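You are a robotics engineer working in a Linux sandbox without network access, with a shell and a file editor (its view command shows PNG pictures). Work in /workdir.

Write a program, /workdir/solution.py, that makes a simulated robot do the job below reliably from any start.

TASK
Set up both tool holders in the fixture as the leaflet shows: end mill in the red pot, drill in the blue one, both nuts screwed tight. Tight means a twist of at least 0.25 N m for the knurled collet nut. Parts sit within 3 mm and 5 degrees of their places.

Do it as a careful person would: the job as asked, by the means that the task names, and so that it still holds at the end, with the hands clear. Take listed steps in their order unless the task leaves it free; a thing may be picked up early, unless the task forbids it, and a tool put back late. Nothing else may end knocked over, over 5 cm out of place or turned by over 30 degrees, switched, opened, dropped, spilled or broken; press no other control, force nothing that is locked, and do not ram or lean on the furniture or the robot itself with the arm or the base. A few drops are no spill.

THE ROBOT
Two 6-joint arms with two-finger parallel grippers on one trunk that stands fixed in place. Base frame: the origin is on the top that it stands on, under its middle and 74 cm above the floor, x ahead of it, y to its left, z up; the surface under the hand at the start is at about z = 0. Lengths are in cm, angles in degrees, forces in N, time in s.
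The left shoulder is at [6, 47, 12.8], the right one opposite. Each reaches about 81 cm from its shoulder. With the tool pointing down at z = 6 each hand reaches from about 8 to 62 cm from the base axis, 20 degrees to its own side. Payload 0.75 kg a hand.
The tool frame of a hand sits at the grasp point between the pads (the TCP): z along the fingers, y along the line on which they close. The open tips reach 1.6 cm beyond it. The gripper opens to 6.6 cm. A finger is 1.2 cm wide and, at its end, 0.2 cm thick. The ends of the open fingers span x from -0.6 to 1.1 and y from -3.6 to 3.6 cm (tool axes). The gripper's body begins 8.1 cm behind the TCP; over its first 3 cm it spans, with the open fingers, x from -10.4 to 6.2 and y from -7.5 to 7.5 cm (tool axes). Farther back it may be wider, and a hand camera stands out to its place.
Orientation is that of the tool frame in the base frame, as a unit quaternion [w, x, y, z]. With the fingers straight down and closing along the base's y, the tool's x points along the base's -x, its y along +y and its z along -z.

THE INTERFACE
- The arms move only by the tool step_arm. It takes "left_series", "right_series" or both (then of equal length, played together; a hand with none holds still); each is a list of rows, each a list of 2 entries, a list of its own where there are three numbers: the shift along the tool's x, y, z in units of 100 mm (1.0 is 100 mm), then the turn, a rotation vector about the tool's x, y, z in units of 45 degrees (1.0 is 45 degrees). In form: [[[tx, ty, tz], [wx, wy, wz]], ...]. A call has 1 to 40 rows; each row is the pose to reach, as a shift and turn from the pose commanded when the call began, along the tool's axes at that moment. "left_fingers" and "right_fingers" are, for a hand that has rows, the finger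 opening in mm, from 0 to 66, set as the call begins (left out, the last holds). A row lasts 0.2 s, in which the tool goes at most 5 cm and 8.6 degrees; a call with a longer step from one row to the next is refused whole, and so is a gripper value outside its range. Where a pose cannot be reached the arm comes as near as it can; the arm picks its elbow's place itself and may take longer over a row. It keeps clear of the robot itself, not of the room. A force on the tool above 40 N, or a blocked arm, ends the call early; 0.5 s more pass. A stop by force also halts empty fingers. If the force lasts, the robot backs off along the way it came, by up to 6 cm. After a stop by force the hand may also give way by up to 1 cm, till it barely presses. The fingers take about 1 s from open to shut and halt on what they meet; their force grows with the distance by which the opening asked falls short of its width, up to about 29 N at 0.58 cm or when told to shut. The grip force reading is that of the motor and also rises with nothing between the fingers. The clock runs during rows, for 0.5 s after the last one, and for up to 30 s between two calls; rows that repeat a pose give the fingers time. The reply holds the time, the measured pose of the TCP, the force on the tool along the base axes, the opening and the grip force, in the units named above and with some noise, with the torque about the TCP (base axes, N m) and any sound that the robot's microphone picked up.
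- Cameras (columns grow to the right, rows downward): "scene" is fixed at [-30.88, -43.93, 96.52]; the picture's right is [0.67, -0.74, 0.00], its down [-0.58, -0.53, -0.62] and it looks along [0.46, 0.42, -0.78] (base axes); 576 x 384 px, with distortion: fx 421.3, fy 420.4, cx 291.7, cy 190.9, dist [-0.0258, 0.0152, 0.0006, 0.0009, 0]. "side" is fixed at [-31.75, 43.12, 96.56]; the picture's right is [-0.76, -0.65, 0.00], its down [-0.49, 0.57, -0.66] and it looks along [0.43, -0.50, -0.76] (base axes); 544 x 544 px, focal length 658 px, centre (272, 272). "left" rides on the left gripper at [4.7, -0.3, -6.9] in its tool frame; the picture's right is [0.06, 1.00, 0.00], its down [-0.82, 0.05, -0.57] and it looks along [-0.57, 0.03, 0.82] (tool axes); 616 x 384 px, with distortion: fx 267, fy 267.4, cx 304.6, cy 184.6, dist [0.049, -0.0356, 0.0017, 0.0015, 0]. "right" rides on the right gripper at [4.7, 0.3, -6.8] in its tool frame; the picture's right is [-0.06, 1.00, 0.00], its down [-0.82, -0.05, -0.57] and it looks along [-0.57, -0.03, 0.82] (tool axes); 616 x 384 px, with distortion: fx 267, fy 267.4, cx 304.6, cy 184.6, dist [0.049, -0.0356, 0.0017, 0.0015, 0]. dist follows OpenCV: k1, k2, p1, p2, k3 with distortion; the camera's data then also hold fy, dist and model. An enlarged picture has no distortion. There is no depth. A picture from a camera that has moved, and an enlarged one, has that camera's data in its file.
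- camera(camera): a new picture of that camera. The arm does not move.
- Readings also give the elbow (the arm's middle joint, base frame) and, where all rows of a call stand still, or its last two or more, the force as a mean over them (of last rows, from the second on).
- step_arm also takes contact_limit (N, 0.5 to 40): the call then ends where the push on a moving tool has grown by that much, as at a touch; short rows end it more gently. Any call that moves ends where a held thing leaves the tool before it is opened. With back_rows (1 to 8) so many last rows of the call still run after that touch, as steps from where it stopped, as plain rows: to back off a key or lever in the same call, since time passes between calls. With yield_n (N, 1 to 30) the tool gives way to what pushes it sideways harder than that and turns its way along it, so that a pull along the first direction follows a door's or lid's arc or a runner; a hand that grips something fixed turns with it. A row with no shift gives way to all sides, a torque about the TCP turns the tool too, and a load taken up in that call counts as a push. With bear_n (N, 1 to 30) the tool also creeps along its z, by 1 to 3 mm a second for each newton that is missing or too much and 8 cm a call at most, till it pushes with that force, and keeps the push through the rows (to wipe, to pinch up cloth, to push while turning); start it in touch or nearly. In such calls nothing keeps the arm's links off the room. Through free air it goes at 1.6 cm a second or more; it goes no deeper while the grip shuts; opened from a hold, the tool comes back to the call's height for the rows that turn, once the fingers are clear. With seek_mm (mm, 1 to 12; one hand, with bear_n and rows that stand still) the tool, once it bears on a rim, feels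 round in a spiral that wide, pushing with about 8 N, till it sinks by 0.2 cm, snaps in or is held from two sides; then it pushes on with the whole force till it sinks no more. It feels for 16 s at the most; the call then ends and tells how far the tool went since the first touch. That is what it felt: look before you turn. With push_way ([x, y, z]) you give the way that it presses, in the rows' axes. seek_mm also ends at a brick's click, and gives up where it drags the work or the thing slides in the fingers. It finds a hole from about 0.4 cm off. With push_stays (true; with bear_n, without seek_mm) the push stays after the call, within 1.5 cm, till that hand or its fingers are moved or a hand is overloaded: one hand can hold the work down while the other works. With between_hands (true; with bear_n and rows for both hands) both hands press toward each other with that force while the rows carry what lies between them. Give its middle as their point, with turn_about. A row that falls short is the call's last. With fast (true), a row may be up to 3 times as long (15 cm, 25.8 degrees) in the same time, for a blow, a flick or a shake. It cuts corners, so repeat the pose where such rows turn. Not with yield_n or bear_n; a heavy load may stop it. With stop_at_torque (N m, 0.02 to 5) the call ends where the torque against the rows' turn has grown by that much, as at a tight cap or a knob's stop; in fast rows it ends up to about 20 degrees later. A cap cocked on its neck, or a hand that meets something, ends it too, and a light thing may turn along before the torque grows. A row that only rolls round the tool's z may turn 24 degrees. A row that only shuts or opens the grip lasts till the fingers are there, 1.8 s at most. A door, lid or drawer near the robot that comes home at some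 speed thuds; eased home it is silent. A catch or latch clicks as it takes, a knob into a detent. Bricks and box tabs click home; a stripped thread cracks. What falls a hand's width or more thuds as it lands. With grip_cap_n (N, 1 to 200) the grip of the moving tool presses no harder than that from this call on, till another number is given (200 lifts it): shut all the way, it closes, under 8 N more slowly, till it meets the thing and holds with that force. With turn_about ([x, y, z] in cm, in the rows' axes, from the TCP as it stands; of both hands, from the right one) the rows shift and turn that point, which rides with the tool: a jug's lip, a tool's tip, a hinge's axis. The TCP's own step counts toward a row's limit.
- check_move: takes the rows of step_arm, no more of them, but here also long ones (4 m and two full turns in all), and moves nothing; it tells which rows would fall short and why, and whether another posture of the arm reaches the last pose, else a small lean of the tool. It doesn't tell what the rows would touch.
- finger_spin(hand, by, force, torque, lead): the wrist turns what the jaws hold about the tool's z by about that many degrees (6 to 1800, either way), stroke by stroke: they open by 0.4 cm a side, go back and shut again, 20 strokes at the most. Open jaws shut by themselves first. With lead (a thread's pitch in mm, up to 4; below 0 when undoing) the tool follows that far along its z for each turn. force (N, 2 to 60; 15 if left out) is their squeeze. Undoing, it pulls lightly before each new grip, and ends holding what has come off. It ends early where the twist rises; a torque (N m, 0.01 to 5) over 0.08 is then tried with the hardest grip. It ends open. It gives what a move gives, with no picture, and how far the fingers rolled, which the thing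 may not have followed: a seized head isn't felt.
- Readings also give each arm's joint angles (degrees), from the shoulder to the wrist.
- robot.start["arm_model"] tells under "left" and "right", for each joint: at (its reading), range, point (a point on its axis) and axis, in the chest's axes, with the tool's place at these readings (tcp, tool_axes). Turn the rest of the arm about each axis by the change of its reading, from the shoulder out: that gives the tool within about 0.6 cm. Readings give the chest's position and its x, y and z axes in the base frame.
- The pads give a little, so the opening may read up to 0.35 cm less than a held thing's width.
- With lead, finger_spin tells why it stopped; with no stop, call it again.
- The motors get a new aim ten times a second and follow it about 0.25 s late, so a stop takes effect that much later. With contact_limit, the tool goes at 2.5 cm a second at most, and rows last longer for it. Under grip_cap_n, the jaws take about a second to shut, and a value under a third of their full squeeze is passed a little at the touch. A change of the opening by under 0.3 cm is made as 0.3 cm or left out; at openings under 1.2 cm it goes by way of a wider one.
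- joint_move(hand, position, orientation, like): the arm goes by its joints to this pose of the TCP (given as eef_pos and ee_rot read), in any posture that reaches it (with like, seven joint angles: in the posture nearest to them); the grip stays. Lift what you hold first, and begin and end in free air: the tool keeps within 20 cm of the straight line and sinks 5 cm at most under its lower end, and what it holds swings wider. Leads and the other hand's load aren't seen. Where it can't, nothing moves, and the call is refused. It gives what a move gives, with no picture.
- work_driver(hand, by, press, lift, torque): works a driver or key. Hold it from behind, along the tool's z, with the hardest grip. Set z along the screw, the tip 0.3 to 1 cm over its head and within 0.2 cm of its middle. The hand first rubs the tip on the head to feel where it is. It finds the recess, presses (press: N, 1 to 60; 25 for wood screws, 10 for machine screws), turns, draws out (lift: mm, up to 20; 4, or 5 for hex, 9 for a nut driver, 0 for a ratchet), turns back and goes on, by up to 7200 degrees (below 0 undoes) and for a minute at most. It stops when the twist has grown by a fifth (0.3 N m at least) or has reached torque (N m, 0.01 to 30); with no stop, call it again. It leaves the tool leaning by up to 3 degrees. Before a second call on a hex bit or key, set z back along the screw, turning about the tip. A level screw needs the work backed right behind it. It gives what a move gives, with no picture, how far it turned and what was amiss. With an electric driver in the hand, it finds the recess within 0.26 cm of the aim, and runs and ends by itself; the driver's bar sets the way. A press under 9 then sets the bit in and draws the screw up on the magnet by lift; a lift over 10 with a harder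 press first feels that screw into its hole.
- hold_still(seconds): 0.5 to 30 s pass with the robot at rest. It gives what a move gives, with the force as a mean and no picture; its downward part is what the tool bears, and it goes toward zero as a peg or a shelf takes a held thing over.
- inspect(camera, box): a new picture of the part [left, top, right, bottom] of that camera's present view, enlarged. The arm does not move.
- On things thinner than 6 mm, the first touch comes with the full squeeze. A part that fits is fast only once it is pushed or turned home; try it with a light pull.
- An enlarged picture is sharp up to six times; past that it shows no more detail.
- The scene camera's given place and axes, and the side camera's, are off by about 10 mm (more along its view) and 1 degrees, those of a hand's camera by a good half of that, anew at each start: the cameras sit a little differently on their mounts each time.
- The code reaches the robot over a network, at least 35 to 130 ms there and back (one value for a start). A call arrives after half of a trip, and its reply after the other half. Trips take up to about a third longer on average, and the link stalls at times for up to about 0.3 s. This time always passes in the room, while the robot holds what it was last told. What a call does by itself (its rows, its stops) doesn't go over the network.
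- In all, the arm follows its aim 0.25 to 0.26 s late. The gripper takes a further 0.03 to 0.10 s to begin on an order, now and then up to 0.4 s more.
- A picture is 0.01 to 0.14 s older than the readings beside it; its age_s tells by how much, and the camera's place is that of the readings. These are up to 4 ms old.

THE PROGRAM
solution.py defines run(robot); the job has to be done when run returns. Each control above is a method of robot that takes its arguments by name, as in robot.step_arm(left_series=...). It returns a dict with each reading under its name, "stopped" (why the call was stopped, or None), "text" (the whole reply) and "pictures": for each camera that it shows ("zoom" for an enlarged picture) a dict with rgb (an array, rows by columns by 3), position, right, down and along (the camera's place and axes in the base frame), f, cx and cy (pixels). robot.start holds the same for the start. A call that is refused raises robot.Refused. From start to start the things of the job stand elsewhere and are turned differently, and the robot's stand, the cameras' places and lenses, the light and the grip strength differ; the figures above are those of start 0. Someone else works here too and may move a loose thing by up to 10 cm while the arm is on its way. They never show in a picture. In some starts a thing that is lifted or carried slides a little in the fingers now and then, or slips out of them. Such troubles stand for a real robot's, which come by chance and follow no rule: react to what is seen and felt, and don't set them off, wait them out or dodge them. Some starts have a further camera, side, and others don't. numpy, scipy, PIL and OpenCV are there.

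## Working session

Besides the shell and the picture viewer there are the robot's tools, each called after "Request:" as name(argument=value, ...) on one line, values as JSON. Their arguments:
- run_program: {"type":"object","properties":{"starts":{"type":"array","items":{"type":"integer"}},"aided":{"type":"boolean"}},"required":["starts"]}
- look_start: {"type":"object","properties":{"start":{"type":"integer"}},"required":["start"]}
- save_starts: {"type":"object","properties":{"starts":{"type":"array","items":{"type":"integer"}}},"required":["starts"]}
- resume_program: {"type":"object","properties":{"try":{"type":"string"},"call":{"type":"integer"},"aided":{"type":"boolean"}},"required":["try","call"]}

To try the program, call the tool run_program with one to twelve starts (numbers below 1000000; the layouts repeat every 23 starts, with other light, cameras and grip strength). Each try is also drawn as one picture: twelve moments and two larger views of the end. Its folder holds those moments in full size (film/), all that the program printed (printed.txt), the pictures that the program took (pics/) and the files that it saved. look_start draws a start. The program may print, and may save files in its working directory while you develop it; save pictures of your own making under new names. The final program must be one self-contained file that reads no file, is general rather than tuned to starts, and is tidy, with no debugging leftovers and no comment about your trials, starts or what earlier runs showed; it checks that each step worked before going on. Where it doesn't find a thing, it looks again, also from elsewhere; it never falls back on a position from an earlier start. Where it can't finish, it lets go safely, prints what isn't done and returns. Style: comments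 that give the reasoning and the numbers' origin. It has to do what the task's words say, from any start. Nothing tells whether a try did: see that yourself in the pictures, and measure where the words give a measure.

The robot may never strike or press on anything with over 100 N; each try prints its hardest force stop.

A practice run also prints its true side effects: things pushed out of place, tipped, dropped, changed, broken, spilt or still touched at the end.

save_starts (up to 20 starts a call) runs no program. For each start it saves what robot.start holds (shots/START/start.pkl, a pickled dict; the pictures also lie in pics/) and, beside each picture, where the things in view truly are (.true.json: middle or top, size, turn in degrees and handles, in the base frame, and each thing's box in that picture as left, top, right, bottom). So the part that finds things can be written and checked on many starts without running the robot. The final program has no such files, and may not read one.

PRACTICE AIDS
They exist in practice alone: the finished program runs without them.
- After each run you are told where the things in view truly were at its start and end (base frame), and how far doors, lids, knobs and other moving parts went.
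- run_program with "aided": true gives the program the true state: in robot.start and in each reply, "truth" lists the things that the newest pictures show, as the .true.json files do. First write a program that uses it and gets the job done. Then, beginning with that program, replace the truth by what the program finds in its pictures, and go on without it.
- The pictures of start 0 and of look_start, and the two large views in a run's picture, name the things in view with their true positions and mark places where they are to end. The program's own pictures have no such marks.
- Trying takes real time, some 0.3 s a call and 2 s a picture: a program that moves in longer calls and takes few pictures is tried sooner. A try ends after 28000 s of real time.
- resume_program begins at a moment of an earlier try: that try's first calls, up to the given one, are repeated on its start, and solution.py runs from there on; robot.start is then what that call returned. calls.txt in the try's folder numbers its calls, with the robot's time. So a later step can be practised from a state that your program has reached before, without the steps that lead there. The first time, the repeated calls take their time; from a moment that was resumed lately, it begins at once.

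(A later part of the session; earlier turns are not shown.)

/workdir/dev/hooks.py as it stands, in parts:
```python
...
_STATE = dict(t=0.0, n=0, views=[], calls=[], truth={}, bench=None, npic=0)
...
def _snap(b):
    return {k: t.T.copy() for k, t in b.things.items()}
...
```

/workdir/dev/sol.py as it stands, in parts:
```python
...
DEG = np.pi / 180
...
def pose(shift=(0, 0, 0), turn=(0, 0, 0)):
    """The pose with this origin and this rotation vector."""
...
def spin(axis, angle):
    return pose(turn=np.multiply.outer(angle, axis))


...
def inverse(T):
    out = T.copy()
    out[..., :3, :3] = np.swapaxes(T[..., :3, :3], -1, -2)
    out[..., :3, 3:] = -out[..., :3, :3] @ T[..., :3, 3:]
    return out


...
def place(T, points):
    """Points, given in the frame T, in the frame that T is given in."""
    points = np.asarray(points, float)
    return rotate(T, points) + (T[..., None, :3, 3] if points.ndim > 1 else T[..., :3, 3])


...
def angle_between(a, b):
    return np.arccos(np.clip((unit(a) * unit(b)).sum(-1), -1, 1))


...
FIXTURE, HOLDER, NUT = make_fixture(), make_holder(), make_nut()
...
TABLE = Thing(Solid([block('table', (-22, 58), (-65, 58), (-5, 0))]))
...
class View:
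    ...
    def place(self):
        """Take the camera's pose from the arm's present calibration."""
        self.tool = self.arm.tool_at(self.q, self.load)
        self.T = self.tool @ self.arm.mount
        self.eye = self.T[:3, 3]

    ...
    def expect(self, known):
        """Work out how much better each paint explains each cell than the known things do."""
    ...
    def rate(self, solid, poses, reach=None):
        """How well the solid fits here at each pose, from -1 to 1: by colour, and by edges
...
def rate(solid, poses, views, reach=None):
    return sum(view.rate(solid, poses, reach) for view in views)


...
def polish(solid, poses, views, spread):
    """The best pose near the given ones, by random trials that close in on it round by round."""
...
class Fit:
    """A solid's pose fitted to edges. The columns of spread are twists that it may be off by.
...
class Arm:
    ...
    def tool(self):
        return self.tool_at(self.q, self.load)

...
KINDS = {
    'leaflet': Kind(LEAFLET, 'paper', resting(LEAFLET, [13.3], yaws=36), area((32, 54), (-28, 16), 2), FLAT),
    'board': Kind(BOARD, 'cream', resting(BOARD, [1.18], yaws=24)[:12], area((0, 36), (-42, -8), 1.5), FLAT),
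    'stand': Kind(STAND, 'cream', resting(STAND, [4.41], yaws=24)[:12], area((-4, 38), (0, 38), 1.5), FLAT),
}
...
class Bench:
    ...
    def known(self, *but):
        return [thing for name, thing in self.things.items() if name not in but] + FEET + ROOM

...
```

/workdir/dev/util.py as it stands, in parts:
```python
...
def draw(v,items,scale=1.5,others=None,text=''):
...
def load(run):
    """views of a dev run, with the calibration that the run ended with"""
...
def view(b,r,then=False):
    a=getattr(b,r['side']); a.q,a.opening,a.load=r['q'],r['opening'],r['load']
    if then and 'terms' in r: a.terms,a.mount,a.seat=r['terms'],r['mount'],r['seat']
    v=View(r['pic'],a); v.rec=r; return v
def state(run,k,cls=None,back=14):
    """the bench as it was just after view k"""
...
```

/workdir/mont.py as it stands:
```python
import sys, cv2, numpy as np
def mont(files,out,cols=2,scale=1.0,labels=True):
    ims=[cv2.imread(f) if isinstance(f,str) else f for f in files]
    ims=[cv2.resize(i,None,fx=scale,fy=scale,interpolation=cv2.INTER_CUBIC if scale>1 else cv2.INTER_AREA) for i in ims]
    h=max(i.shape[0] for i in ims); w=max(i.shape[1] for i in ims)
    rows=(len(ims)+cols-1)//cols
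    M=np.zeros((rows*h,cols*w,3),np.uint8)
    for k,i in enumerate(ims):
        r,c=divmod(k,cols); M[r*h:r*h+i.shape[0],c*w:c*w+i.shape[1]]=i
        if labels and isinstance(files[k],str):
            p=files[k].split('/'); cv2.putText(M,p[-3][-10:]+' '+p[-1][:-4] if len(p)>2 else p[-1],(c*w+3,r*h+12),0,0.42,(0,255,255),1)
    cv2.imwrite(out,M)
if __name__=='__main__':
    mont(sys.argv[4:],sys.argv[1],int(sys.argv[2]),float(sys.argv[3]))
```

```bash
cd /workdir; for s in 1 6; do echo == $s; grep -v '^ ' runs/013_start$s/log.txt | sed -n '/choose/,$p' | cut -c1-190; done; grep '  go' runs/013_start7/log.txt | cut -c14-150 | head -14
```

```text
== 1
[ 26   70.3 c   25] choose ('blue', 'holder') (10.9, 3.2, 1.2) open 5.2 foot [-10.04  -0.    -3.33] slant -110.0 side 0.0
[ 26   70.3 c   26] choose ('blue', 'holder') (10.9, 3.2, 1.2) open 5.2 foot [-10.04  -0.    -3.33] slant -110.0 side 0.0
[ 27   78.3 c   26]   go l v 20.0 tcp [ 0.14 28.74  8.81] err [-0.08 -0.06  0.01] dq [ 0.04  0.19 -0.2  -0.19  0.07  0.3 ] F [-3. -8. -0.] M -0.01
[ 28   78.3 c   26] look 14 left tcp [ 0.31 28.69  8.85] q [-112.  -10.  133.    5.   78.   13.] anch False (0.0, 0, 0.0)
[ 28   78.3 c   26] confirm True [-4.37 21.99  2.06] tilt 90.5 (0.8, 317, 0.07)
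[ 29   81.0 c   26]   go l v 7 tcp [ 1.54 30.54  2.42] err [-0.   -0.1  -0.13] dq [-0.18  0.44 -0.1   0.3  -0.28 -0.26] F [-1. -1.  4.] M 0.01
[ 30   82.3 c   26]   go l v 4 tcp [ 1.71 30.86  2.47] err [ 0.12  0.15 -0.01] dq [ 0.44  0.1   0.05 -0.24  0.32  0.02] F [-0.  2.  2.] M -0.01
[ 31   83.7 c   26]   go l v 4 tcp [ 1.64 30.75  2.34] err [0.04 0.03 0.07] dq [-0.03 -0.2   0.04  0.1   0.17 -0.02] F [0. 1. 4.] M -0.01
[ 31   83.7 c   26] settle True miss [-0.04 -0.03 -0.08]
[ 32   85.4 c   26] fingers (0, 13) -> 3.62 10.8 z 2.32
[ 32   85.4 c   26] Traceback (most recent call last):
<run_path>.Stuck: the fingers missed the holder for the blue pot

== 6
[ 22   53.2 c   24] choose ('blue', 'holder') None
[ 22   53.2 c   25] choose ('blue', 'holder') (11.4, 3.2, 1.2) open 5.2 foot [11.43  0.   -1.58] slant 100.0 side 0.0
[ 23   64.7 c   25]   go l v 20.0 tcp [27.7   9.47  9.16] err [-0.05  0.   -0.1 ] dq [-0.04  0.06  0.1  -0.02 -0.11  0.06] F [ 1. -1.  4.] M 0.06
[ 24   64.7 c   25] look 12 left tcp [27.71  9.55  9.12] q [-66.   9. 108.  16.  48.  14.] anch False (0.78, 73, 0.08)
[ 24   64.7 c   26] confirm True [29.61 19.87  2.39] tilt 90.9 (0.61, 196, 0.1)
[ 25   67.5 c   26]   go l v 7 tcp [29.76  8.31  3.03] err [ 0.02 -0.07  0.14] dq [-0.03  0.07 -0.49 -0.18  0.63  0.27] F [-5.  7.  2.] M 0.12
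[ 26   68.9 c   26]   go l v 4 tcp [29.95  8.12  2.76] err [ 0.13 -0.22  0.15] dq [ 0.1  -0.08 -0.07 -0.06 -0.61 -0.07] F [-2.  2.  3.] M 0.11
[ 27   70.3 c   26]   go l v 4 tcp [29.9   8.38  2.61] err [ 0.07  0.04 -0.08] dq [ 0.    0.12  0.02  0.38 -0.04 -0.33] F [-3.  5.  1.] M -0.12
[ 27   70.3 c   26] settle True miss [-0.07 -0.04  0.01]
[ 28   71.9 c   26] fingers (0, 13) -> 2.96 12.2 z 2.46
[ 29   75.9 c   26]   go l v 8 tcp [29.73 14.01 16.89] err [ 0.11 -0.11 -0.13] dq [ 0.06  0.51 -0.41 -0.03  0.2  -0.  ] F [  1.  -1. -12.] M -0.07
[ 30   76.7 c   26] fingers (0, 13) -> 2.81 12.7 z 16.93
[ 32   78.9 c   26] fingers (0, 200) -> 2.77 20.3 z 17.05
[ 33   78.9 c   26] look 13 left tcp [29.79 14.1  17.02] q [-60.   0. 103.  12.  63.  25.] anch False (0.0, 0, 0.0)
[ 33   78.9 c   26] measure foot [-1.96  0.02 11.71] slant -12.8 side -0.1 | [33.01 10.61  6.14] tilt 26.1 (0.37, 174, 0.06) w 2.77
[ 34   83.8 c   26]   go l v 15 tcp [ 15.93 -11.25  23.71] err [-0.15 -0.01 -0.33] dq [-0.26  0.19  0.19  0.35  0.02  0.11] F [ -2.  16. -11.] M -0.02
[ 35   85.9 c   26] !! step_arm stopped in row 1 (left hand): the held thing left the tool; the commanded pose is now the measured one []
[ 35   85.9 c   26] fingers (0, 13) -> 0.0 16.3 z 24.22
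[ 37   88.1 c   26] fingers (0, 200) -> 0.0 16.6 z 24.17
[ 38   90.0 c   26] fingers (4.6,) -> 4.64 0.0 z 24.01
[ 38   90.0 c   26] Traceback (most recent call last):
<run_path>.Stuck: the holder for the blue pot slipped out of the fingers

    1]   go l v 20.0 tcp [40.8  44.01 30.41] err [ 0.    0.05 -0.15] dq [-0.02  0.11  0.17  0.2   0.01 -0.12] F [-11.   2.  -9.] M -0.05
    1]   go r v 20 tcp [ 12.03 -27.47  26.84] err [ 0.08 -0.07 -0.27] dq [-0.16  0.18  0.31 -0.18 -0.   -0.39] F [4. 3. 4.] M 0.11
    2]   go r v 20 tcp [ 13.86 -13.95  29.98] err [0.07 0.05 0.13] dq [-0.11  0.1  -0.31  0.08  0.11 -0.08] F [-2. -7. -4.] M 0.15
    3]   go r v 20 tcp [  1.09 -14.05  22.64] err [-0.09  0.06  0.18] dq [ 0.04  0.21 -0.59  0.26  0.51 -0.03] F [-3.  8.  4.] M -0.08
    4]   go r v 20 tcp [ 7.89 -4.37 29.88] err [-0.11  0.14  0.31] dq [ 0.08 -0.05 -0.5   0.15 -0.15  0.22] F [-0. -8. -5.] M -0.06
    4]   go r v 20.0 tcp [ 40.97 -45.9   30.6 ] err [-0.07  0.03 -0.08] dq [-0.12 -0.02  0.17  0.32  0.08  0.12] F [11.  2.  7.] M 0.02
    4]   go l v 20 tcp [19.99  4.32 31.34] err [-0.07  0.03  0.09] dq [-0.   -0.19  0.19 -0.16 -0.1   0.26] F [  9. -16.  10.] M -0.15
    7]   go l v 20 tcp [ 9.37 -4.83 24.27] err [0.06 0.01 0.26] dq [ 0.01  0.25 -0.95  0.13  0.74  0.05] F [  2. -22.   9.] M 0.02
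    8]   go l v 20 tcp [ 0.48 12.79 27.14] err [ 0.24  0.05 -0.08] dq [ 0.43 -0.17  0.27 -0.2  -0.14  0.5 ] F [ 0. -1. -7.] M -0.11
    9]   go l v 20 tcp [ 8.72  9.36 22.37] err [-0.08 -0.04 -0.05] dq [-0.01  0.14 -0.1  -0.24  0.06 -0.29] F [-1.  8. -4.] M 0.08
   15]   go l v 20 tcp [18.7  13.54 23.41] err [-0.04 -0.01 -0.05] dq [-0.11 -0.18  0.32  0.05 -0.38 -0.13] F [-2. 10. -6.] M -0.11
   19]   go l v 20 tcp [ 4.18 19.78 18.81] err [ 0.07 -0.05 -0.07] dq [ 0.07  0.02  0.04  0.1  -0.22 -0.05] F [  1. -12.   1.] M 0.02
   22]   go l v 20 tcp [-9.85 16.87 19.47] err [-0.04 -0.03  0.01] dq [-0.14 -0.05  0.01  0.17 -0.15 -0.08] F [ 9. 10. -4.] M -0.05
   26]   go l v 20.0 tcp [-6.22 20.33  9.43] err [-0.06  0.07  0.03] dq [-0.18  0.   -0.06  0.01  0.2  -0.19] F [ -5. -10.   1.] M -0.08
```

```bash
cd /workdir; cat >> dev/util.py <<'E'
def show(run,ks,names=None,scale=1.0,cols=2,crop=None,nxt=0):
    """views ks of a run, with the things as known just after (nxt=1: as known at the next look)"""
    b,R=load(run); ims=[]
    for k in ks:
        r=R['views'][k]; v=view(b,r,True); Ts=r.get('after',r['things'])
        items=[(FIXTURE if n=='fixture' else KINDS[n].solid,T) for n,T in Ts.items() if names is None and not isinstance(n,str) or names and (n in names or n[1] in names)]
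        im=draw(v,items,scale,text=f'{run} {k}')
        if crop: im=im[int(crop[1]*scale):int(crop[3]*scale),int(crop[0]*scale):int(crop[2]*scale)]
        ims.append(im)
    ims+=[ims[0]*0]*(-len(ims)%cols)
    return np.vstack([np.hstack(ims[i:i+cols]) for i in range(0,len(ims),cols)])
E
cat >> dev/hooks2.py <<'E'
def _after(cls, name):
    f = getattr(cls, name)
    def g(s, *a, **k):
        r = f(s, *a, **k); _STATE['views'][-1]['after'] = _snap(s); return r
    setattr(cls, name, g)
for _n in ('confirm', 'measure', 'inspect'): _after(Job, _n)
E
python3 - <<'E'
import sys; sys.path.insert(0,'dev')
from util import *
cv2.imwrite('v/a.png',np.vstack([show('013_start6',[12,13],names=['x'],scale=1.25),show('013_start1',[14,14],scale=1.25)]))
E
```

```text
(no output)
```

View /workdir/v/a.png

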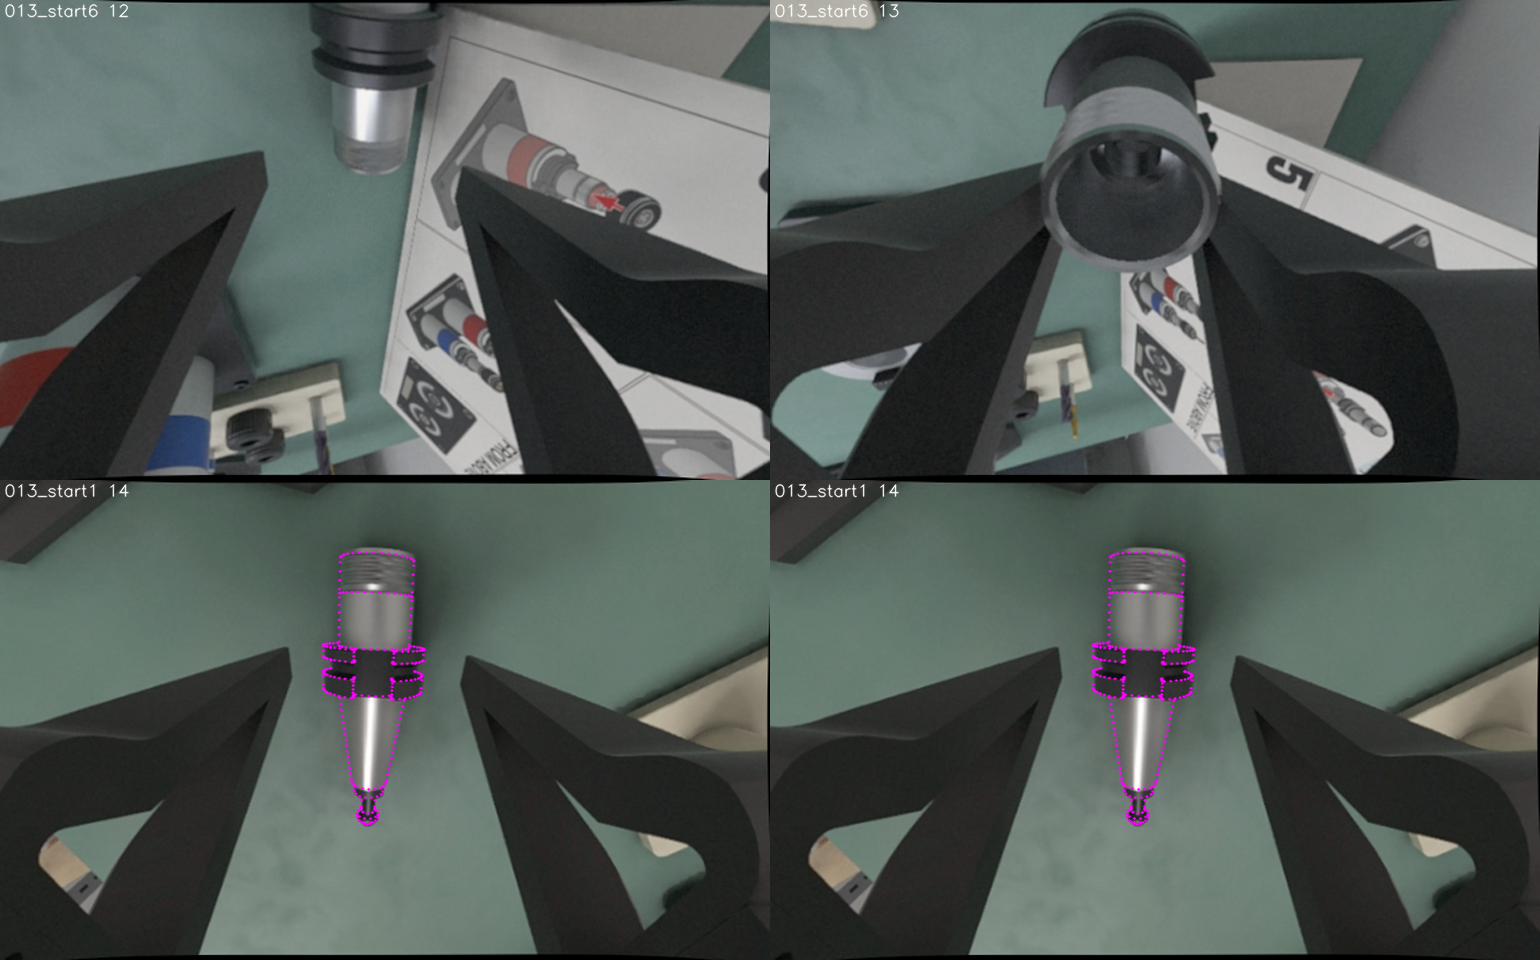

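```bash
cd /workdir; cat > dev/t12.py <<'E'
from util import *
h,R=state('013_start6',13); v=h.views[-1]; n=('blue','holder')
v.expect([TABLE]+h.known(n))
P=[pose((x,0,z))@spin(Y,np.pi+s*DEG)@pose(-11.4*Z)@spin(Z,y*DEG) for x in np.arange(-1,2,.25) for z in np.arange(-1.5,2,.25) for s in range(-20,70,5) for y in (0,45,90,135)]
P=v.tool@np.array(P); sc=rate(HOLDER,P,[v],12); ims=[]
for k in np.argsort(-sc)[:3]:
    T,s=polish(HOLDER,P[k:k+1],[v],np.diag([.15,.15,.15,.05,.05,.3])); f=Fit(HOLDER,T,[v],[],np.diag([.2,.2,.2,.05,.05,.3]),(10,8,6,4,3,2,2)); g=inverse(v.tool)@f.T
    print(round(s,2),round(f.support,2),f.count,'pt11.4',place(g,11.4*Z),'slant',np.arctan2(-g[0,2],-g[2,2])/DEG,'tilt',angle_between(f.T[:3,2],Z)/DEG)
    ims.append(draw(v,[(HOLDER,f.T)],2)[:500,300:900])
cv2.imwrite('v/a.png',np.hstack(ims))
print([t for t in R['views'][13]['truth'] if 'holder' in t['name']], v.tool[:3])
E
python3 dev/t12.py; ls exp runs/006_start17
```

```text
0.32 0.64 217 pt11.4 [ 1.43  0.02 -0.2 ] slant 4.892477824029135 tilt 14.596375760950494
0.36 0.63 217 pt11.4 [ 1.43  0.02 -0.2 ] slant 4.956692620285997 tilt 14.551490720367063
0.41 0.78 210 pt11.4 [ 1.43  0.03 -0.2 ] slant 4.860623856449923 tilt 14.601410314173974
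[{'name': 'tool holder', 'centre': [10.1, 13.9, 3.1], 'size': [4.3, 4.6, 12.9], 'yaw': -69.0, 'tilt': 65, 'foot_top_z': [-2.1, 8.2]}, {'name': 'tool holder', 'centre': [30.5, 15.1, 12.3], 'size': [4.3, 4.6, 12.9], 'yaw': 15.0, 'tilt': 15, 'foot_top_z': [5.4, 19.3]}] [[ 0.02  0.96  0.28 29.79]
 [ 0.99  0.02 -0.13 14.1 ]
 [-0.13  0.28 -0.95 17.02]]
exp:
base.py
c1.py
cal.pkl
eng.py
f1.py
f2.py
f3.py
f4.py
f5.py
he.pkl
lag.py
px.py
st.py

runs/006_start17:
calls.txt
film
film.png
log.pkl
pics
printed.txt
solution.py
```

View /workdir/v/a.png

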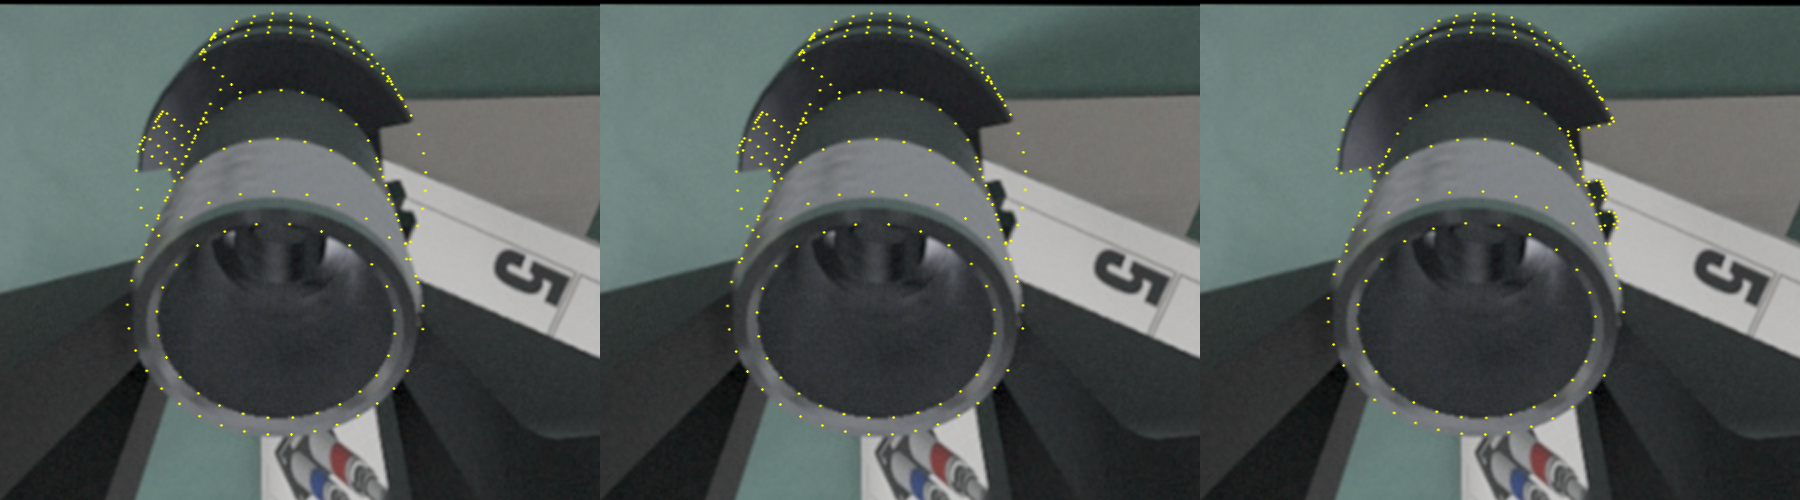

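```bash
cd /workdir && ls && wc -l src/*.py dev/*.py
```

```text
build.py
dev
exp
mont.py
pics
runs
shots
solution.py
src
start0
v
    17 src/00_head.py
    70 src/10_geom.py
   221 src/20_solids.py
   122 src/25_shapes.py
   277 src/30_vision.py
   347 src/40_arm.py
   346 src/50_bench.py
   253 src/60_hands.py
    96 src/70_job.py
    47 dev/data.py
     9 dev/ed.py
    21 dev/fake.py
    64 dev/hooks.py
    29 dev/hooks2.py
    20 dev/scenes.py
    50 dev/shape.py
  1765 dev/sol.py
     9 dev/t0.py
    20 dev/t1.py
    12 dev/t10.py
    10 dev/t11.py
    11 dev/t12.py
     8 dev/t2.py
    11 dev/t3.py
    24 dev/t4.py
    13 dev/t5.py
     8 dev/t6.py
    23 dev/t7.py
    28 dev/t8.py
    10 dev/t9.py
    57 dev/util.py
    16 dev/x_hold.py
     7 dev/x_survey.py
    38 dev/x_zoom.py
  4059 total
```

```bash
cd /workdir && cat src/00_head.py src/10_geom.py src/20_solids.py src/25_shapes.py
```

```text
"""Set up two tool holders in the tightening fixture, in the order of the leaflet.

Lengths are in cm and angles in radians unless a name or comment says otherwise. A pose is a
4x4 matrix. The world frame is the robot's base frame, with the table top at z = 0.
"""
from collections import namedtuple
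from functools import cached_property, lru_cache
from itertools import product

import cv2
import numpy as np
from scipy.spatial import ConvexHull
from scipy.spatial.transform import Rotation

DEG = np.pi / 180
X, Y, Z = np.eye(3)
RNG = np.random.default_rng(0)
# ---------------------------------------------------------------------------------------------
# Poses. All of these take stacks of arguments as well as single ones.
# ---------------------------------------------------------------------------------------------

def unit(v):
    return v / (np.linalg.norm(v, axis=-1, keepdims=True) + 1e-12)


def pose(shift=(0, 0, 0), turn=(0, 0, 0)):
    """The pose with this origin and this rotation vector."""
    shift, turn = np.broadcast_arrays(np.asarray(shift, float), np.asarray(turn, float))
    T = np.zeros(shift.shape[:-1] + (4, 4))
    R = Rotation.from_rotvec(turn.reshape(-1, 3).copy()).as_matrix()
    T[..., :3, :3] = R.reshape(shift.shape + (3,))
    T[..., :3, 3] = shift
    T[..., 3, 3] = 1
    return T


def spin(axis, angle):
    return pose(turn=np.multiply.outer(angle, axis))


def twist(x):
    """The pose for six numbers: a shift and a rotation vector."""
    return pose(x[..., :3], x[..., 3:])


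def untwist(T):
    turn = Rotation.from_matrix(T[..., :3, :3].reshape(-1, 3, 3)).as_rotvec()
    return np.concatenate([T[..., :3, 3], turn.reshape(T.shape[:-2] + (3,))], -1)


def inverse(T):
    out = T.copy()
    out[..., :3, :3] = np.swapaxes(T[..., :3, :3], -1, -2)
    out[..., :3, 3:] = -out[..., :3, :3] @ T[..., :3, 3:]
    return out


def rotate(T, vectors):
    return np.asarray(vectors, float) @ np.swapaxes(T[..., :3, :3], -1, -2)


def place(T, points):
    """Points, given in the frame T, in the frame that T is given in."""
    points = np.asarray(points, float)
    return rotate(T, points) + (T[..., None, :3, 3] if points.ndim > 1 else T[..., :3, 3])


def aligning(a, b):
    """The smallest turn that takes direction a to direction b."""
    axis = np.cross(a, b)
    return pose(turn=unit(axis) * np.arctan2(np.linalg.norm(axis), a @ b))


def angle_between(a, b):
    return np.arccos(np.clip((unit(a) * unit(b)).sum(-1), -1, 1))


def heading(v):
    return np.arctan2(v[..., 1], v[..., 0])


def wrap(angle, period=2 * np.pi):
    return (angle + period / 2) % period - period / 2


def grid(*axes):
    return np.stack(np.meshgrid(*axes, indexing='ij'), -1).reshape(-1, len(axes))
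# ---------------------------------------------------------------------------------------------
# Solids. One description serves to predict pictures, to fit edges and to keep clear.
# ---------------------------------------------------------------------------------------------

# How each surface looks next to the table top, which cancels a camera's gain and colour cast:
# mean and spread of log(red/green), log(blue/green) and log brightness, less the table's.
PAINTS = {
    'table': ((0.00, 0.00, -0.05), (0.04, 0.03, 0.28)),
    'steel': ((0.24, 0.09, 0.30), (0.05, 0.04, 0.45)),
    'mirror': ((0.22, 0.05, -0.05), (0.10, 0.07, 0.35)),  # upright steel, showing what is below
    'black': ((0.24, 0.11, -0.75), (0.06, 0.05, 0.38)),
    'cream': ((0.31, -0.05, 0.35), (0.03, 0.03, 0.35)),
    'red': ((1.05, -0.02, -0.55), (0.35, 0.08, 0.38)),
    'blue': ((-0.20, 0.55, -0.50), (0.26, 0.20, 0.35)),
    'gold': ((0.37, -0.50, -0.10), (0.10, 0.22, 0.30)),
    'violet': ((0.28, 0.16, -0.40), (0.06, 0.07, 0.33)),
    # The last three may show any colour in places: the leaflet has pictures of the parts on it.
    'paper': ((0.27, 0.06, 0.40), (0.03, 0.03, 0.35)),
    'bore': ((0.26, 0.07, -0.50), (0.06, 0.10, 0.60)),
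    'other': ((0.22, 0.08, -0.20), (0.15, 0.15, 0.80)),
}
PAINT = {name: i for i, name in enumerate(PAINTS)}


def line_points(a, b, step):
    """Rows of point and direction along a straight edge."""
    count = int(np.clip(np.linalg.norm(b - a) / step, 1, 30))
    along = (np.arange(count)[:, None] + 0.5) / count
    return np.c_[a + along * (b - a), np.tile(unit(b - a), (count, 1))]


class Hull:
    """The convex hull of some corners."""
    cone = (0, 0, 1e3, 0)

    def __init__(self, paint, corners):
        self.paint = paint
        self.corners = np.array(corners, float)
        self.planes = np.unique(ConvexHull(self.corners).equations.round(6), axis=0)

    def creases(self, step):
        on = np.abs(self.corners @ self.planes[:, :3].T + self.planes[:, 3]) < 1e-3
        return [line_points(self.corners[i], self.corners[j], step)
                for i in range(len(on)) for j in range(i) if (on[i] & on[j]).sum() > 1]

    def limbs(self, eye, step):
        return []


def block(paint, xs, ys, zs):
    return Hull(paint, grid(xs, ys, zs))


class Drum:
    """An upright cone or cylinder from (z, radius) low to high, perhaps cut off by a plane."""

    def __init__(self, paint, low, high, x=0.0, y=0.0, cut=None, rims=(True, True)):
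        self.paint, self.ends, self.rims = paint, (low, high), rims
        slope = (high[1] - low[1]) / (high[0] - low[0])
        self.cone = (x, y, low[1] - slope * low[0], slope)
        self.planes = np.array([(0, 0, -1, low[0]), (0, 0, 1, -high[0])] + ([cut] if cut else []))
        self.corners = np.vstack([grid((x - r, x + r), (y - r, y + r), (z,)) for z, r in self.ends])

    def rim(self, end, angles):
        z, r = self.ends[end]
        c, s = np.cos(angles), np.sin(angles)
        return np.c_[self.cone[0] + r * c, self.cone[1] + r * s, 0 * c + z, -s, c, 0 * c]

    def uncut(self, rows):
        return rows[(rows[:, :3] @ self.planes[:, :3].T + self.planes[:, 3] < 1e-6).all(1)]

    def creases(self, step):
        counts = [max(int(2 * np.pi * r / step), 8) for z, r in self.ends]
        rows = [self.uncut(self.rim(end, np.arange(n) * 2 * np.pi / n))
                for end, n in enumerate(counts) if self.rims[end]]
        if len(self.planes) > 2 and rows:
            cut = self.planes[2]
            angles = heading(cut) + np.arccos(-cut[3] / self.ends[0][1]) * np.array([1, -1])
            (a, b), (c, d) = self.rim(0, angles)[:, :3], self.rim(1, angles)[:, :3]
            rows += [line_points(*ends, step / 2) for ends in ((a, b), (c, d), (a, c), (b, d))]
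        return rows

    def limbs(self, eye, step):
        """The two lines where rays from the eye graze the mantle."""
        x, y, radius, slope = self.cone
        off = eye - (x, y, 0)
        cosine = (radius + slope * eye[2]) / (np.hypot(off[0], off[1]) + 1e-9)
        if abs(cosine) >= 1 or self.ends[1][0] - self.ends[0][0] < step / 2:
            return []
        angles = heading(off) + np.arccos(cosine) * np.array([1, -1])
        return [self.uncut(line_points(a[:3], b[:3], step))
                for a, b in zip(self.rim(0, angles), self.rim(1, angles))]


def lathe(paint, profile, **more):
    """Drums along a profile of (z, radius) corners."""
    return [Drum(paint, a, b, rims=(i == 0 or profile[i - 1][0] == a[0], True), **more)
            for i, (a, b) in enumerate(zip(profile, profile[1:])) if b[0] > a[0]]


def mouth(paint, z, radius, **more):
    """The opening of a bore, which for the eye is a disc on the face."""
    return Drum(paint, (z - 0.004, radius), (z + 0.004, radius), rims=(False, True), **more)


def sphere_points(count):
    i = np.arange(count) + 0.5
    z, angle = 1 - 2 * i / count, i * np.pi * (3 - 5 ** 0.5)
    return np.c_[np.sqrt(1 - z * z) * np.cos(angle), np.sqrt(1 - z * z) * np.sin(angle), z]


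BEARINGS = sphere_points(160)  # 16 degrees apart: a solid looks much the same within that.


class Solid:
    """A union of convex pieces; step is the spacing of the points along its edges."""

    def __init__(self, pieces, step=0.5):
        self.pieces, self.step = pieces, step
        sides = max(len(p.planes) for p in pieces)
        planes = np.array([np.resize(p.planes, (sides, 4)) for p in pieces])
        self.normals = planes[..., :3].transpose(1, 2, 0)
        self.offsets = planes[..., 3].T[:, None]
        self.cones = np.array([p.cone for p in pieces], float).T
        self.paints = np.array([PAINT[p.paint] for p in pieces])
        corners = np.vstack([p.corners for p in pieces])
        self.low, self.high = corners.min(0), corners.max(0)
        self.middle = (self.low + self.high) / 2
        self.radius = np.linalg.norm(self.high - self.middle)

    def gap(self, points):
        """Distance from the surface, below 0 inside; it errs on the small side off corners."""
        gaps = np.linalg.norm(points - np.clip(points, self.low, self.high), axis=-1)
        near = gaps < 4
        P = points[near]
        x, y, radius, slope = self.cones
        mantle = np.hypot(P[:, :1] - x, P[:, 1:2] - y) - radius - slope * P[:, 2:]
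        faces = (P @ self.normals + self.offsets).max(0)
        exact = np.maximum(faces, mantle / np.hypot(1, slope)).min(1)
        gaps[near] = np.where(gaps[near] > 0, np.maximum(exact, gaps[near]), exact)
        return gaps

    def cast(self, eye, rays, shrink=0.0):
        """Distance to the first hit along each unit ray (inf for none), and the paint there."""
        depth, paint = np.full(len(rays), np.inf), np.zeros(len(rays), int)
        off = self.middle - eye
        near = off @ off - np.maximum(rays @ off, 0) ** 2 < self.radius ** 2
        D = rays[near]
        rate = D @ self.normals + 1e-12
        t = -((eye @ self.normals)[:, None] + self.offsets + shrink) / rate
        enter = np.where(rate < 0, t, -np.inf).max(0)
        leave = np.where(rate > 0, t, np.inf).min(0)
        x, y, radius, slope = self.cones
        x, y, radius = eye[0] - x, eye[1] - y, radius + slope * eye[2] - shrink
        widen = slope * D[:, 2:]
        a = D[:, :1] ** 2 + D[:, 1:2] ** 2 - widen ** 2 + 1e-12
        b = x * D[:, :1] + y * D[:, 1:2] - radius * widen
        square = b * b - a * (x * x + y * y - radius ** 2)
        root = np.sqrt(np.maximum(square, 0))
        enter = np.maximum(enter, np.where((a > 0) | (widen > 0), (-b - root) / a, -np.inf))
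        leave = np.minimum(leave, np.where((a > 0) | (widen < 0), (-b + root) / a, np.inf))
        enter[(enter >= leave) | (leave < 0)] = np.inf
        depth[near], paint[near] = enter.min(1), self.paints[enter.argmin(1)]
        return depth, paint

    @cached_property
    def creases(self):
        return np.vstack([rows for p in self.pieces for rows in p.creases(self.step)])

    def hides(self, eye, points):
        reach = np.linalg.norm(points - eye, axis=1)
        return self.cast(eye, unit(points - eye), shrink=0.012)[0] < reach

    def outline(self, eye):
        """Rows of point and direction on the edges that are seen from the eye."""
        limbs = [rows for p in self.pieces for rows in p.limbs(eye, self.step)]
        rows = np.vstack([self.creases] + limbs)
        return rows[~self.hides(eye, rows[:, :3])]

    @cached_property
    def glimpses(self):
        """From each bearing: 64 surface points, their paints, 64 edge rows and the area shown."""
        out = []
        for bearing in BEARINGS:
            eye = self.middle + bearing * max(20, 3 * self.radius)
            side = unit(np.cross(bearing, Z if abs(bearing[2]) < 0.99 else X))
            axes = np.array([side, np.cross(bearing, side)])
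            spread = (grid(*zip(self.low, self.high)) - self.middle) @ axes.T
            size = spread.max(0) * 1.1
            rays = unit(self.middle + (grid(*[np.linspace(-1, 1, 24)] * 2) * size) @ axes - eye)
            depth, paint = self.cast(eye, rays)
            hit = np.flatnonzero(depth < np.inf)
            pick = np.resize(RNG.permutation(hit), 64)
            edges = self.outline(eye)
            out.append((eye + rays[pick] * depth[pick, None], paint[pick],
                        edges[np.resize(RNG.permutation(len(edges)), 64)],
                        size.prod() * len(hit)))
        points, paints, edges, area = map(np.array, zip(*out))
        return points, paints, edges, area / area.mean()


class Thing:
    """A solid at a pose in the world."""

    def __init__(self, solid, T=np.eye(4)):
        self.solid, self.T = solid, T

    @property
    def middle(self):
        return place(self.T, self.solid.middle)

    def gap(self, points):
        return self.solid.gap(place(inverse(self.T), points))

    def cast(self, eye, rays):
        back = inverse(self.T)
        return self.solid.cast(place(back, eye), rotate(back, rays))

    def hides(self, eye, points):
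        back = inverse(self.T)
        return self.solid.hides(place(back, eye), place(back, points))
# ---------------------------------------------------------------------------------------------
# The things of the job. Sizes were measured by fitting these solids to close-up pictures.
# A turned part has its z along its axis, with z = 0 at the end that goes down.
# ---------------------------------------------------------------------------------------------

POT_X = {'red': -4.5, 'blue': 4.5}


def make_fixture():
    """A plate with a label, and two pots, each with a coloured band and two keys along x."""
    pieces = [block('black', (-9.98, 9.98), (-5.5, 5.5), (0.34, 1.47)),
              block('paper', (-3.23, 3.23), (-5.07, -3.73), (1.466, 1.474))]
    for colour, x in POT_X.items():
        pieces += [Drum('mirror', (1.47, 3.1), (5.45, 3.1), x),
                   Drum(colour, (5.45, 3.1), (8.25, 3.1), x, rims=(False, True)),
                   Drum('steel', (8.25, 3.1), (8.95, 3.1), x, rims=(False, True)),
                   mouth('bore', 8.95, 1.6, x=x)]
        pieces += [block('black', (x + s * 1.8, x + s * 2.85), (-0.71, 0.71), (8.95, 9.9))
                   for s in (1, -1)]
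    return Solid(pieces, 0.6)


def make_holder():
    """Pull stud, 7:24 taper, grooved flange with two slots along x, and threaded nose."""
    pieces = lathe('black', [(0, 0.22), (0.33, 0.55), (0.55, 0.55), (0.75, 0.35), (1.86, 0.35),
                             (1.86, 0.74), (2.4, 0.74)])
    pieces += [Drum('steel', (2.4, 0.88), (7.23, 1.6)),
               Drum('black', (7.23, 1.6), (9.21, 1.6), rims=(False, False))]
    for cut in ((0, 1, 0, 0.8), (0, -1, 0, 0.8)):
        pieces += [Drum('black', (7.23, 2.3), (8.0, 2.3), cut=cut),
                   Drum('black', (8.0, 1.95), (8.71, 1.95), cut=cut, rims=(False, False)),
                   Drum('black', (8.71, 2.3), (9.21, 2.3), cut=cut)]
    pieces += lathe('steel', [(9.21, 1.6), (11.45, 1.6), (12.9, 1.58)])
    return Solid(pieces + [mouth('bore', 12.9, 1.28)], 0.3)


def make_collet(colour, hole):
    """An 8 degree cone, a coloured band and a chamfered face."""
    return Solid([Drum('mirror', (0, 0.95), (2.24, 1.26), rims=(True, False)),
                  Drum(colour, (2.24, 1.265), (3.16, 1.265)),
                  Drum('steel', (3.16, 1.26), (3.4, 1.0), rims=(False, True)),
                  mouth('bore', 3.4, hole + 0.12), mouth('bore', 0, hole)], 0.15)


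def make_cutter(paint, radius, length):
    """A plain shank and coated flutes, whose notched end has no clean rim."""
    return Solid([Drum('mirror', (0, radius), (4.3, radius)),
                  Drum(paint, (4.3, radius), (length, radius), rims=(False, False))], 0.15)


def make_nut():
    return Solid(lathe('black', [(0, 2.06), (1.93, 2.06), (2.4, 1.8)])
                 + [mouth('bore', 2.4, 0.956), mouth('bore', 0, 1.6)], 0.2)


def make_stand():
    pieces = [block('cream', (-4.52, 4.52), (-8.54, 8.54), (0.2, 1.17))]
    for y in (4.22, -4.22):
        pieces += [Drum('cream', (1.17, 2.3), (8.62, 2.3), y=y), mouth('bore', 8.62, 1.64, y=y)]
    return Solid(pieces, 0.6)


def make_board():
    return Solid([block('cream', (-6.76, 6.76), (-9.51, 9.51), (0.3, 2.05))], 0.6)


def make_leaflet():
    """A card that faces -y and leans on a prop."""
    def sheet(*ends):
        return Hull('paper', [(x, y + d, z) for x in (-21.1, 21.1) for y, z in ends for d in (0, 0.2)])

    return Solid([sheet((-9.3, 0), (5.4, 26.6)), sheet((10.8, 0), (0.5, 17.4))], 1.5)


FIXTURE, HOLDER, NUT = make_fixture(), make_holder(), make_nut()
STAND, BOARD, LEAFLET = make_stand(), make_board(), make_leaflet()
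COLLETS = {'red': make_collet('red', 0.6), 'blue': make_collet('blue', 0.4)}
CUTTERS = {'red': make_cutter('violet', 0.6, 8.3), 'blue': make_cutter('gold', 0.4, 8.2)}

# Where the board holds each kind of part. Its two ends look alike, so both are listed.
BOARD_PLACES = {'collet': grid((-3.5, 3.5), (-6.2, 6.2), (0.8,)), 'nut': grid((-3.5, 3.5), (0,), (2.08,)),
                'cutter': grid((-3.5, 3.5), (-6.8, 6.8), (0.8,))}

TABLE = Thing(Solid([block('table', (-22, 58), (-65, 58), (-5, 0))]))
# What is fixed round the robot: the two walls, the lamp on the left one, the mast between the
# arms and the arms' own feet. All as seen by the fixed cameras, rounded outward.
ROOM = [Thing(Solid([piece])) for piece in (
    block('other', (-60, 70), (56.5, 70), (0, 100)),
    block('other', (56.5, 70), (-100, 70), (0, 100)),
    block('other', (-14, 0), (50, 58), (40, 100)),
    Drum('other', (0, 4.7), (5, 4.7)),
    Drum('other', (5, 4.2), (11, 3.2)),
    Hull('other', np.vstack([grid((-3.2, 1.8), (-2.3, 2.3), (9,)), grid((-19, -13), (-3, 3), (57,))])),
    block('other', (-20, -1), (-9, 9), (58, 78)))]
FEET = [Thing(Solid([Drum('other', (0, 10.3), (1, 10.3)), Drum('other', (1, 6.5), (10, 6.5)),
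                     block('other', (-21, -6), (-5.5, 5.5), (0, 5.5))]), pose((6, y, 0)))
        for y in (47, -47)]


def finger_corners(back):
    """Cross-section of the +y finger, that far behind its tip, for a shut gripper."""
    return grid((-0.1 - 0.364 * back, 0.9 + 0.196 * back), (0.101 * back, 0.169 + 0.445 * back), (1.6 - back,))


def make_fingers(opening):
    corners = np.vstack([finger_corners(0), finger_corners(8)]) + (0, opening / 2, 0)
    flare = grid((-1, 2.3), (0.6, 5.5), (-3.6, -6)) + (0, opening / 2, 0)
    return Solid([Hull('black', c * (1, s, 1)) for s in (1, -1) for c in (corners, flare)])


class FingerEdges:
    """The finger edges that the hand's camera sees sharply, for finding where the camera sits."""
    middle = np.zeros(3)

    def __init__(self, opening):
        tip = finger_corners(0)
        lines = [(tip[0], tip[2]), (tip[0], finger_corners(5)[0]), (tip[3], finger_corners(2.5)[3])]
        self.rows = np.vstack([line_points(*((np.array(ends) + (0, opening / 2, 0)) * (1, s, 1)), 0.15)
                               for ends in lines for s in (1, -1)])

    def outline(self, eye):
        return self.rows
```

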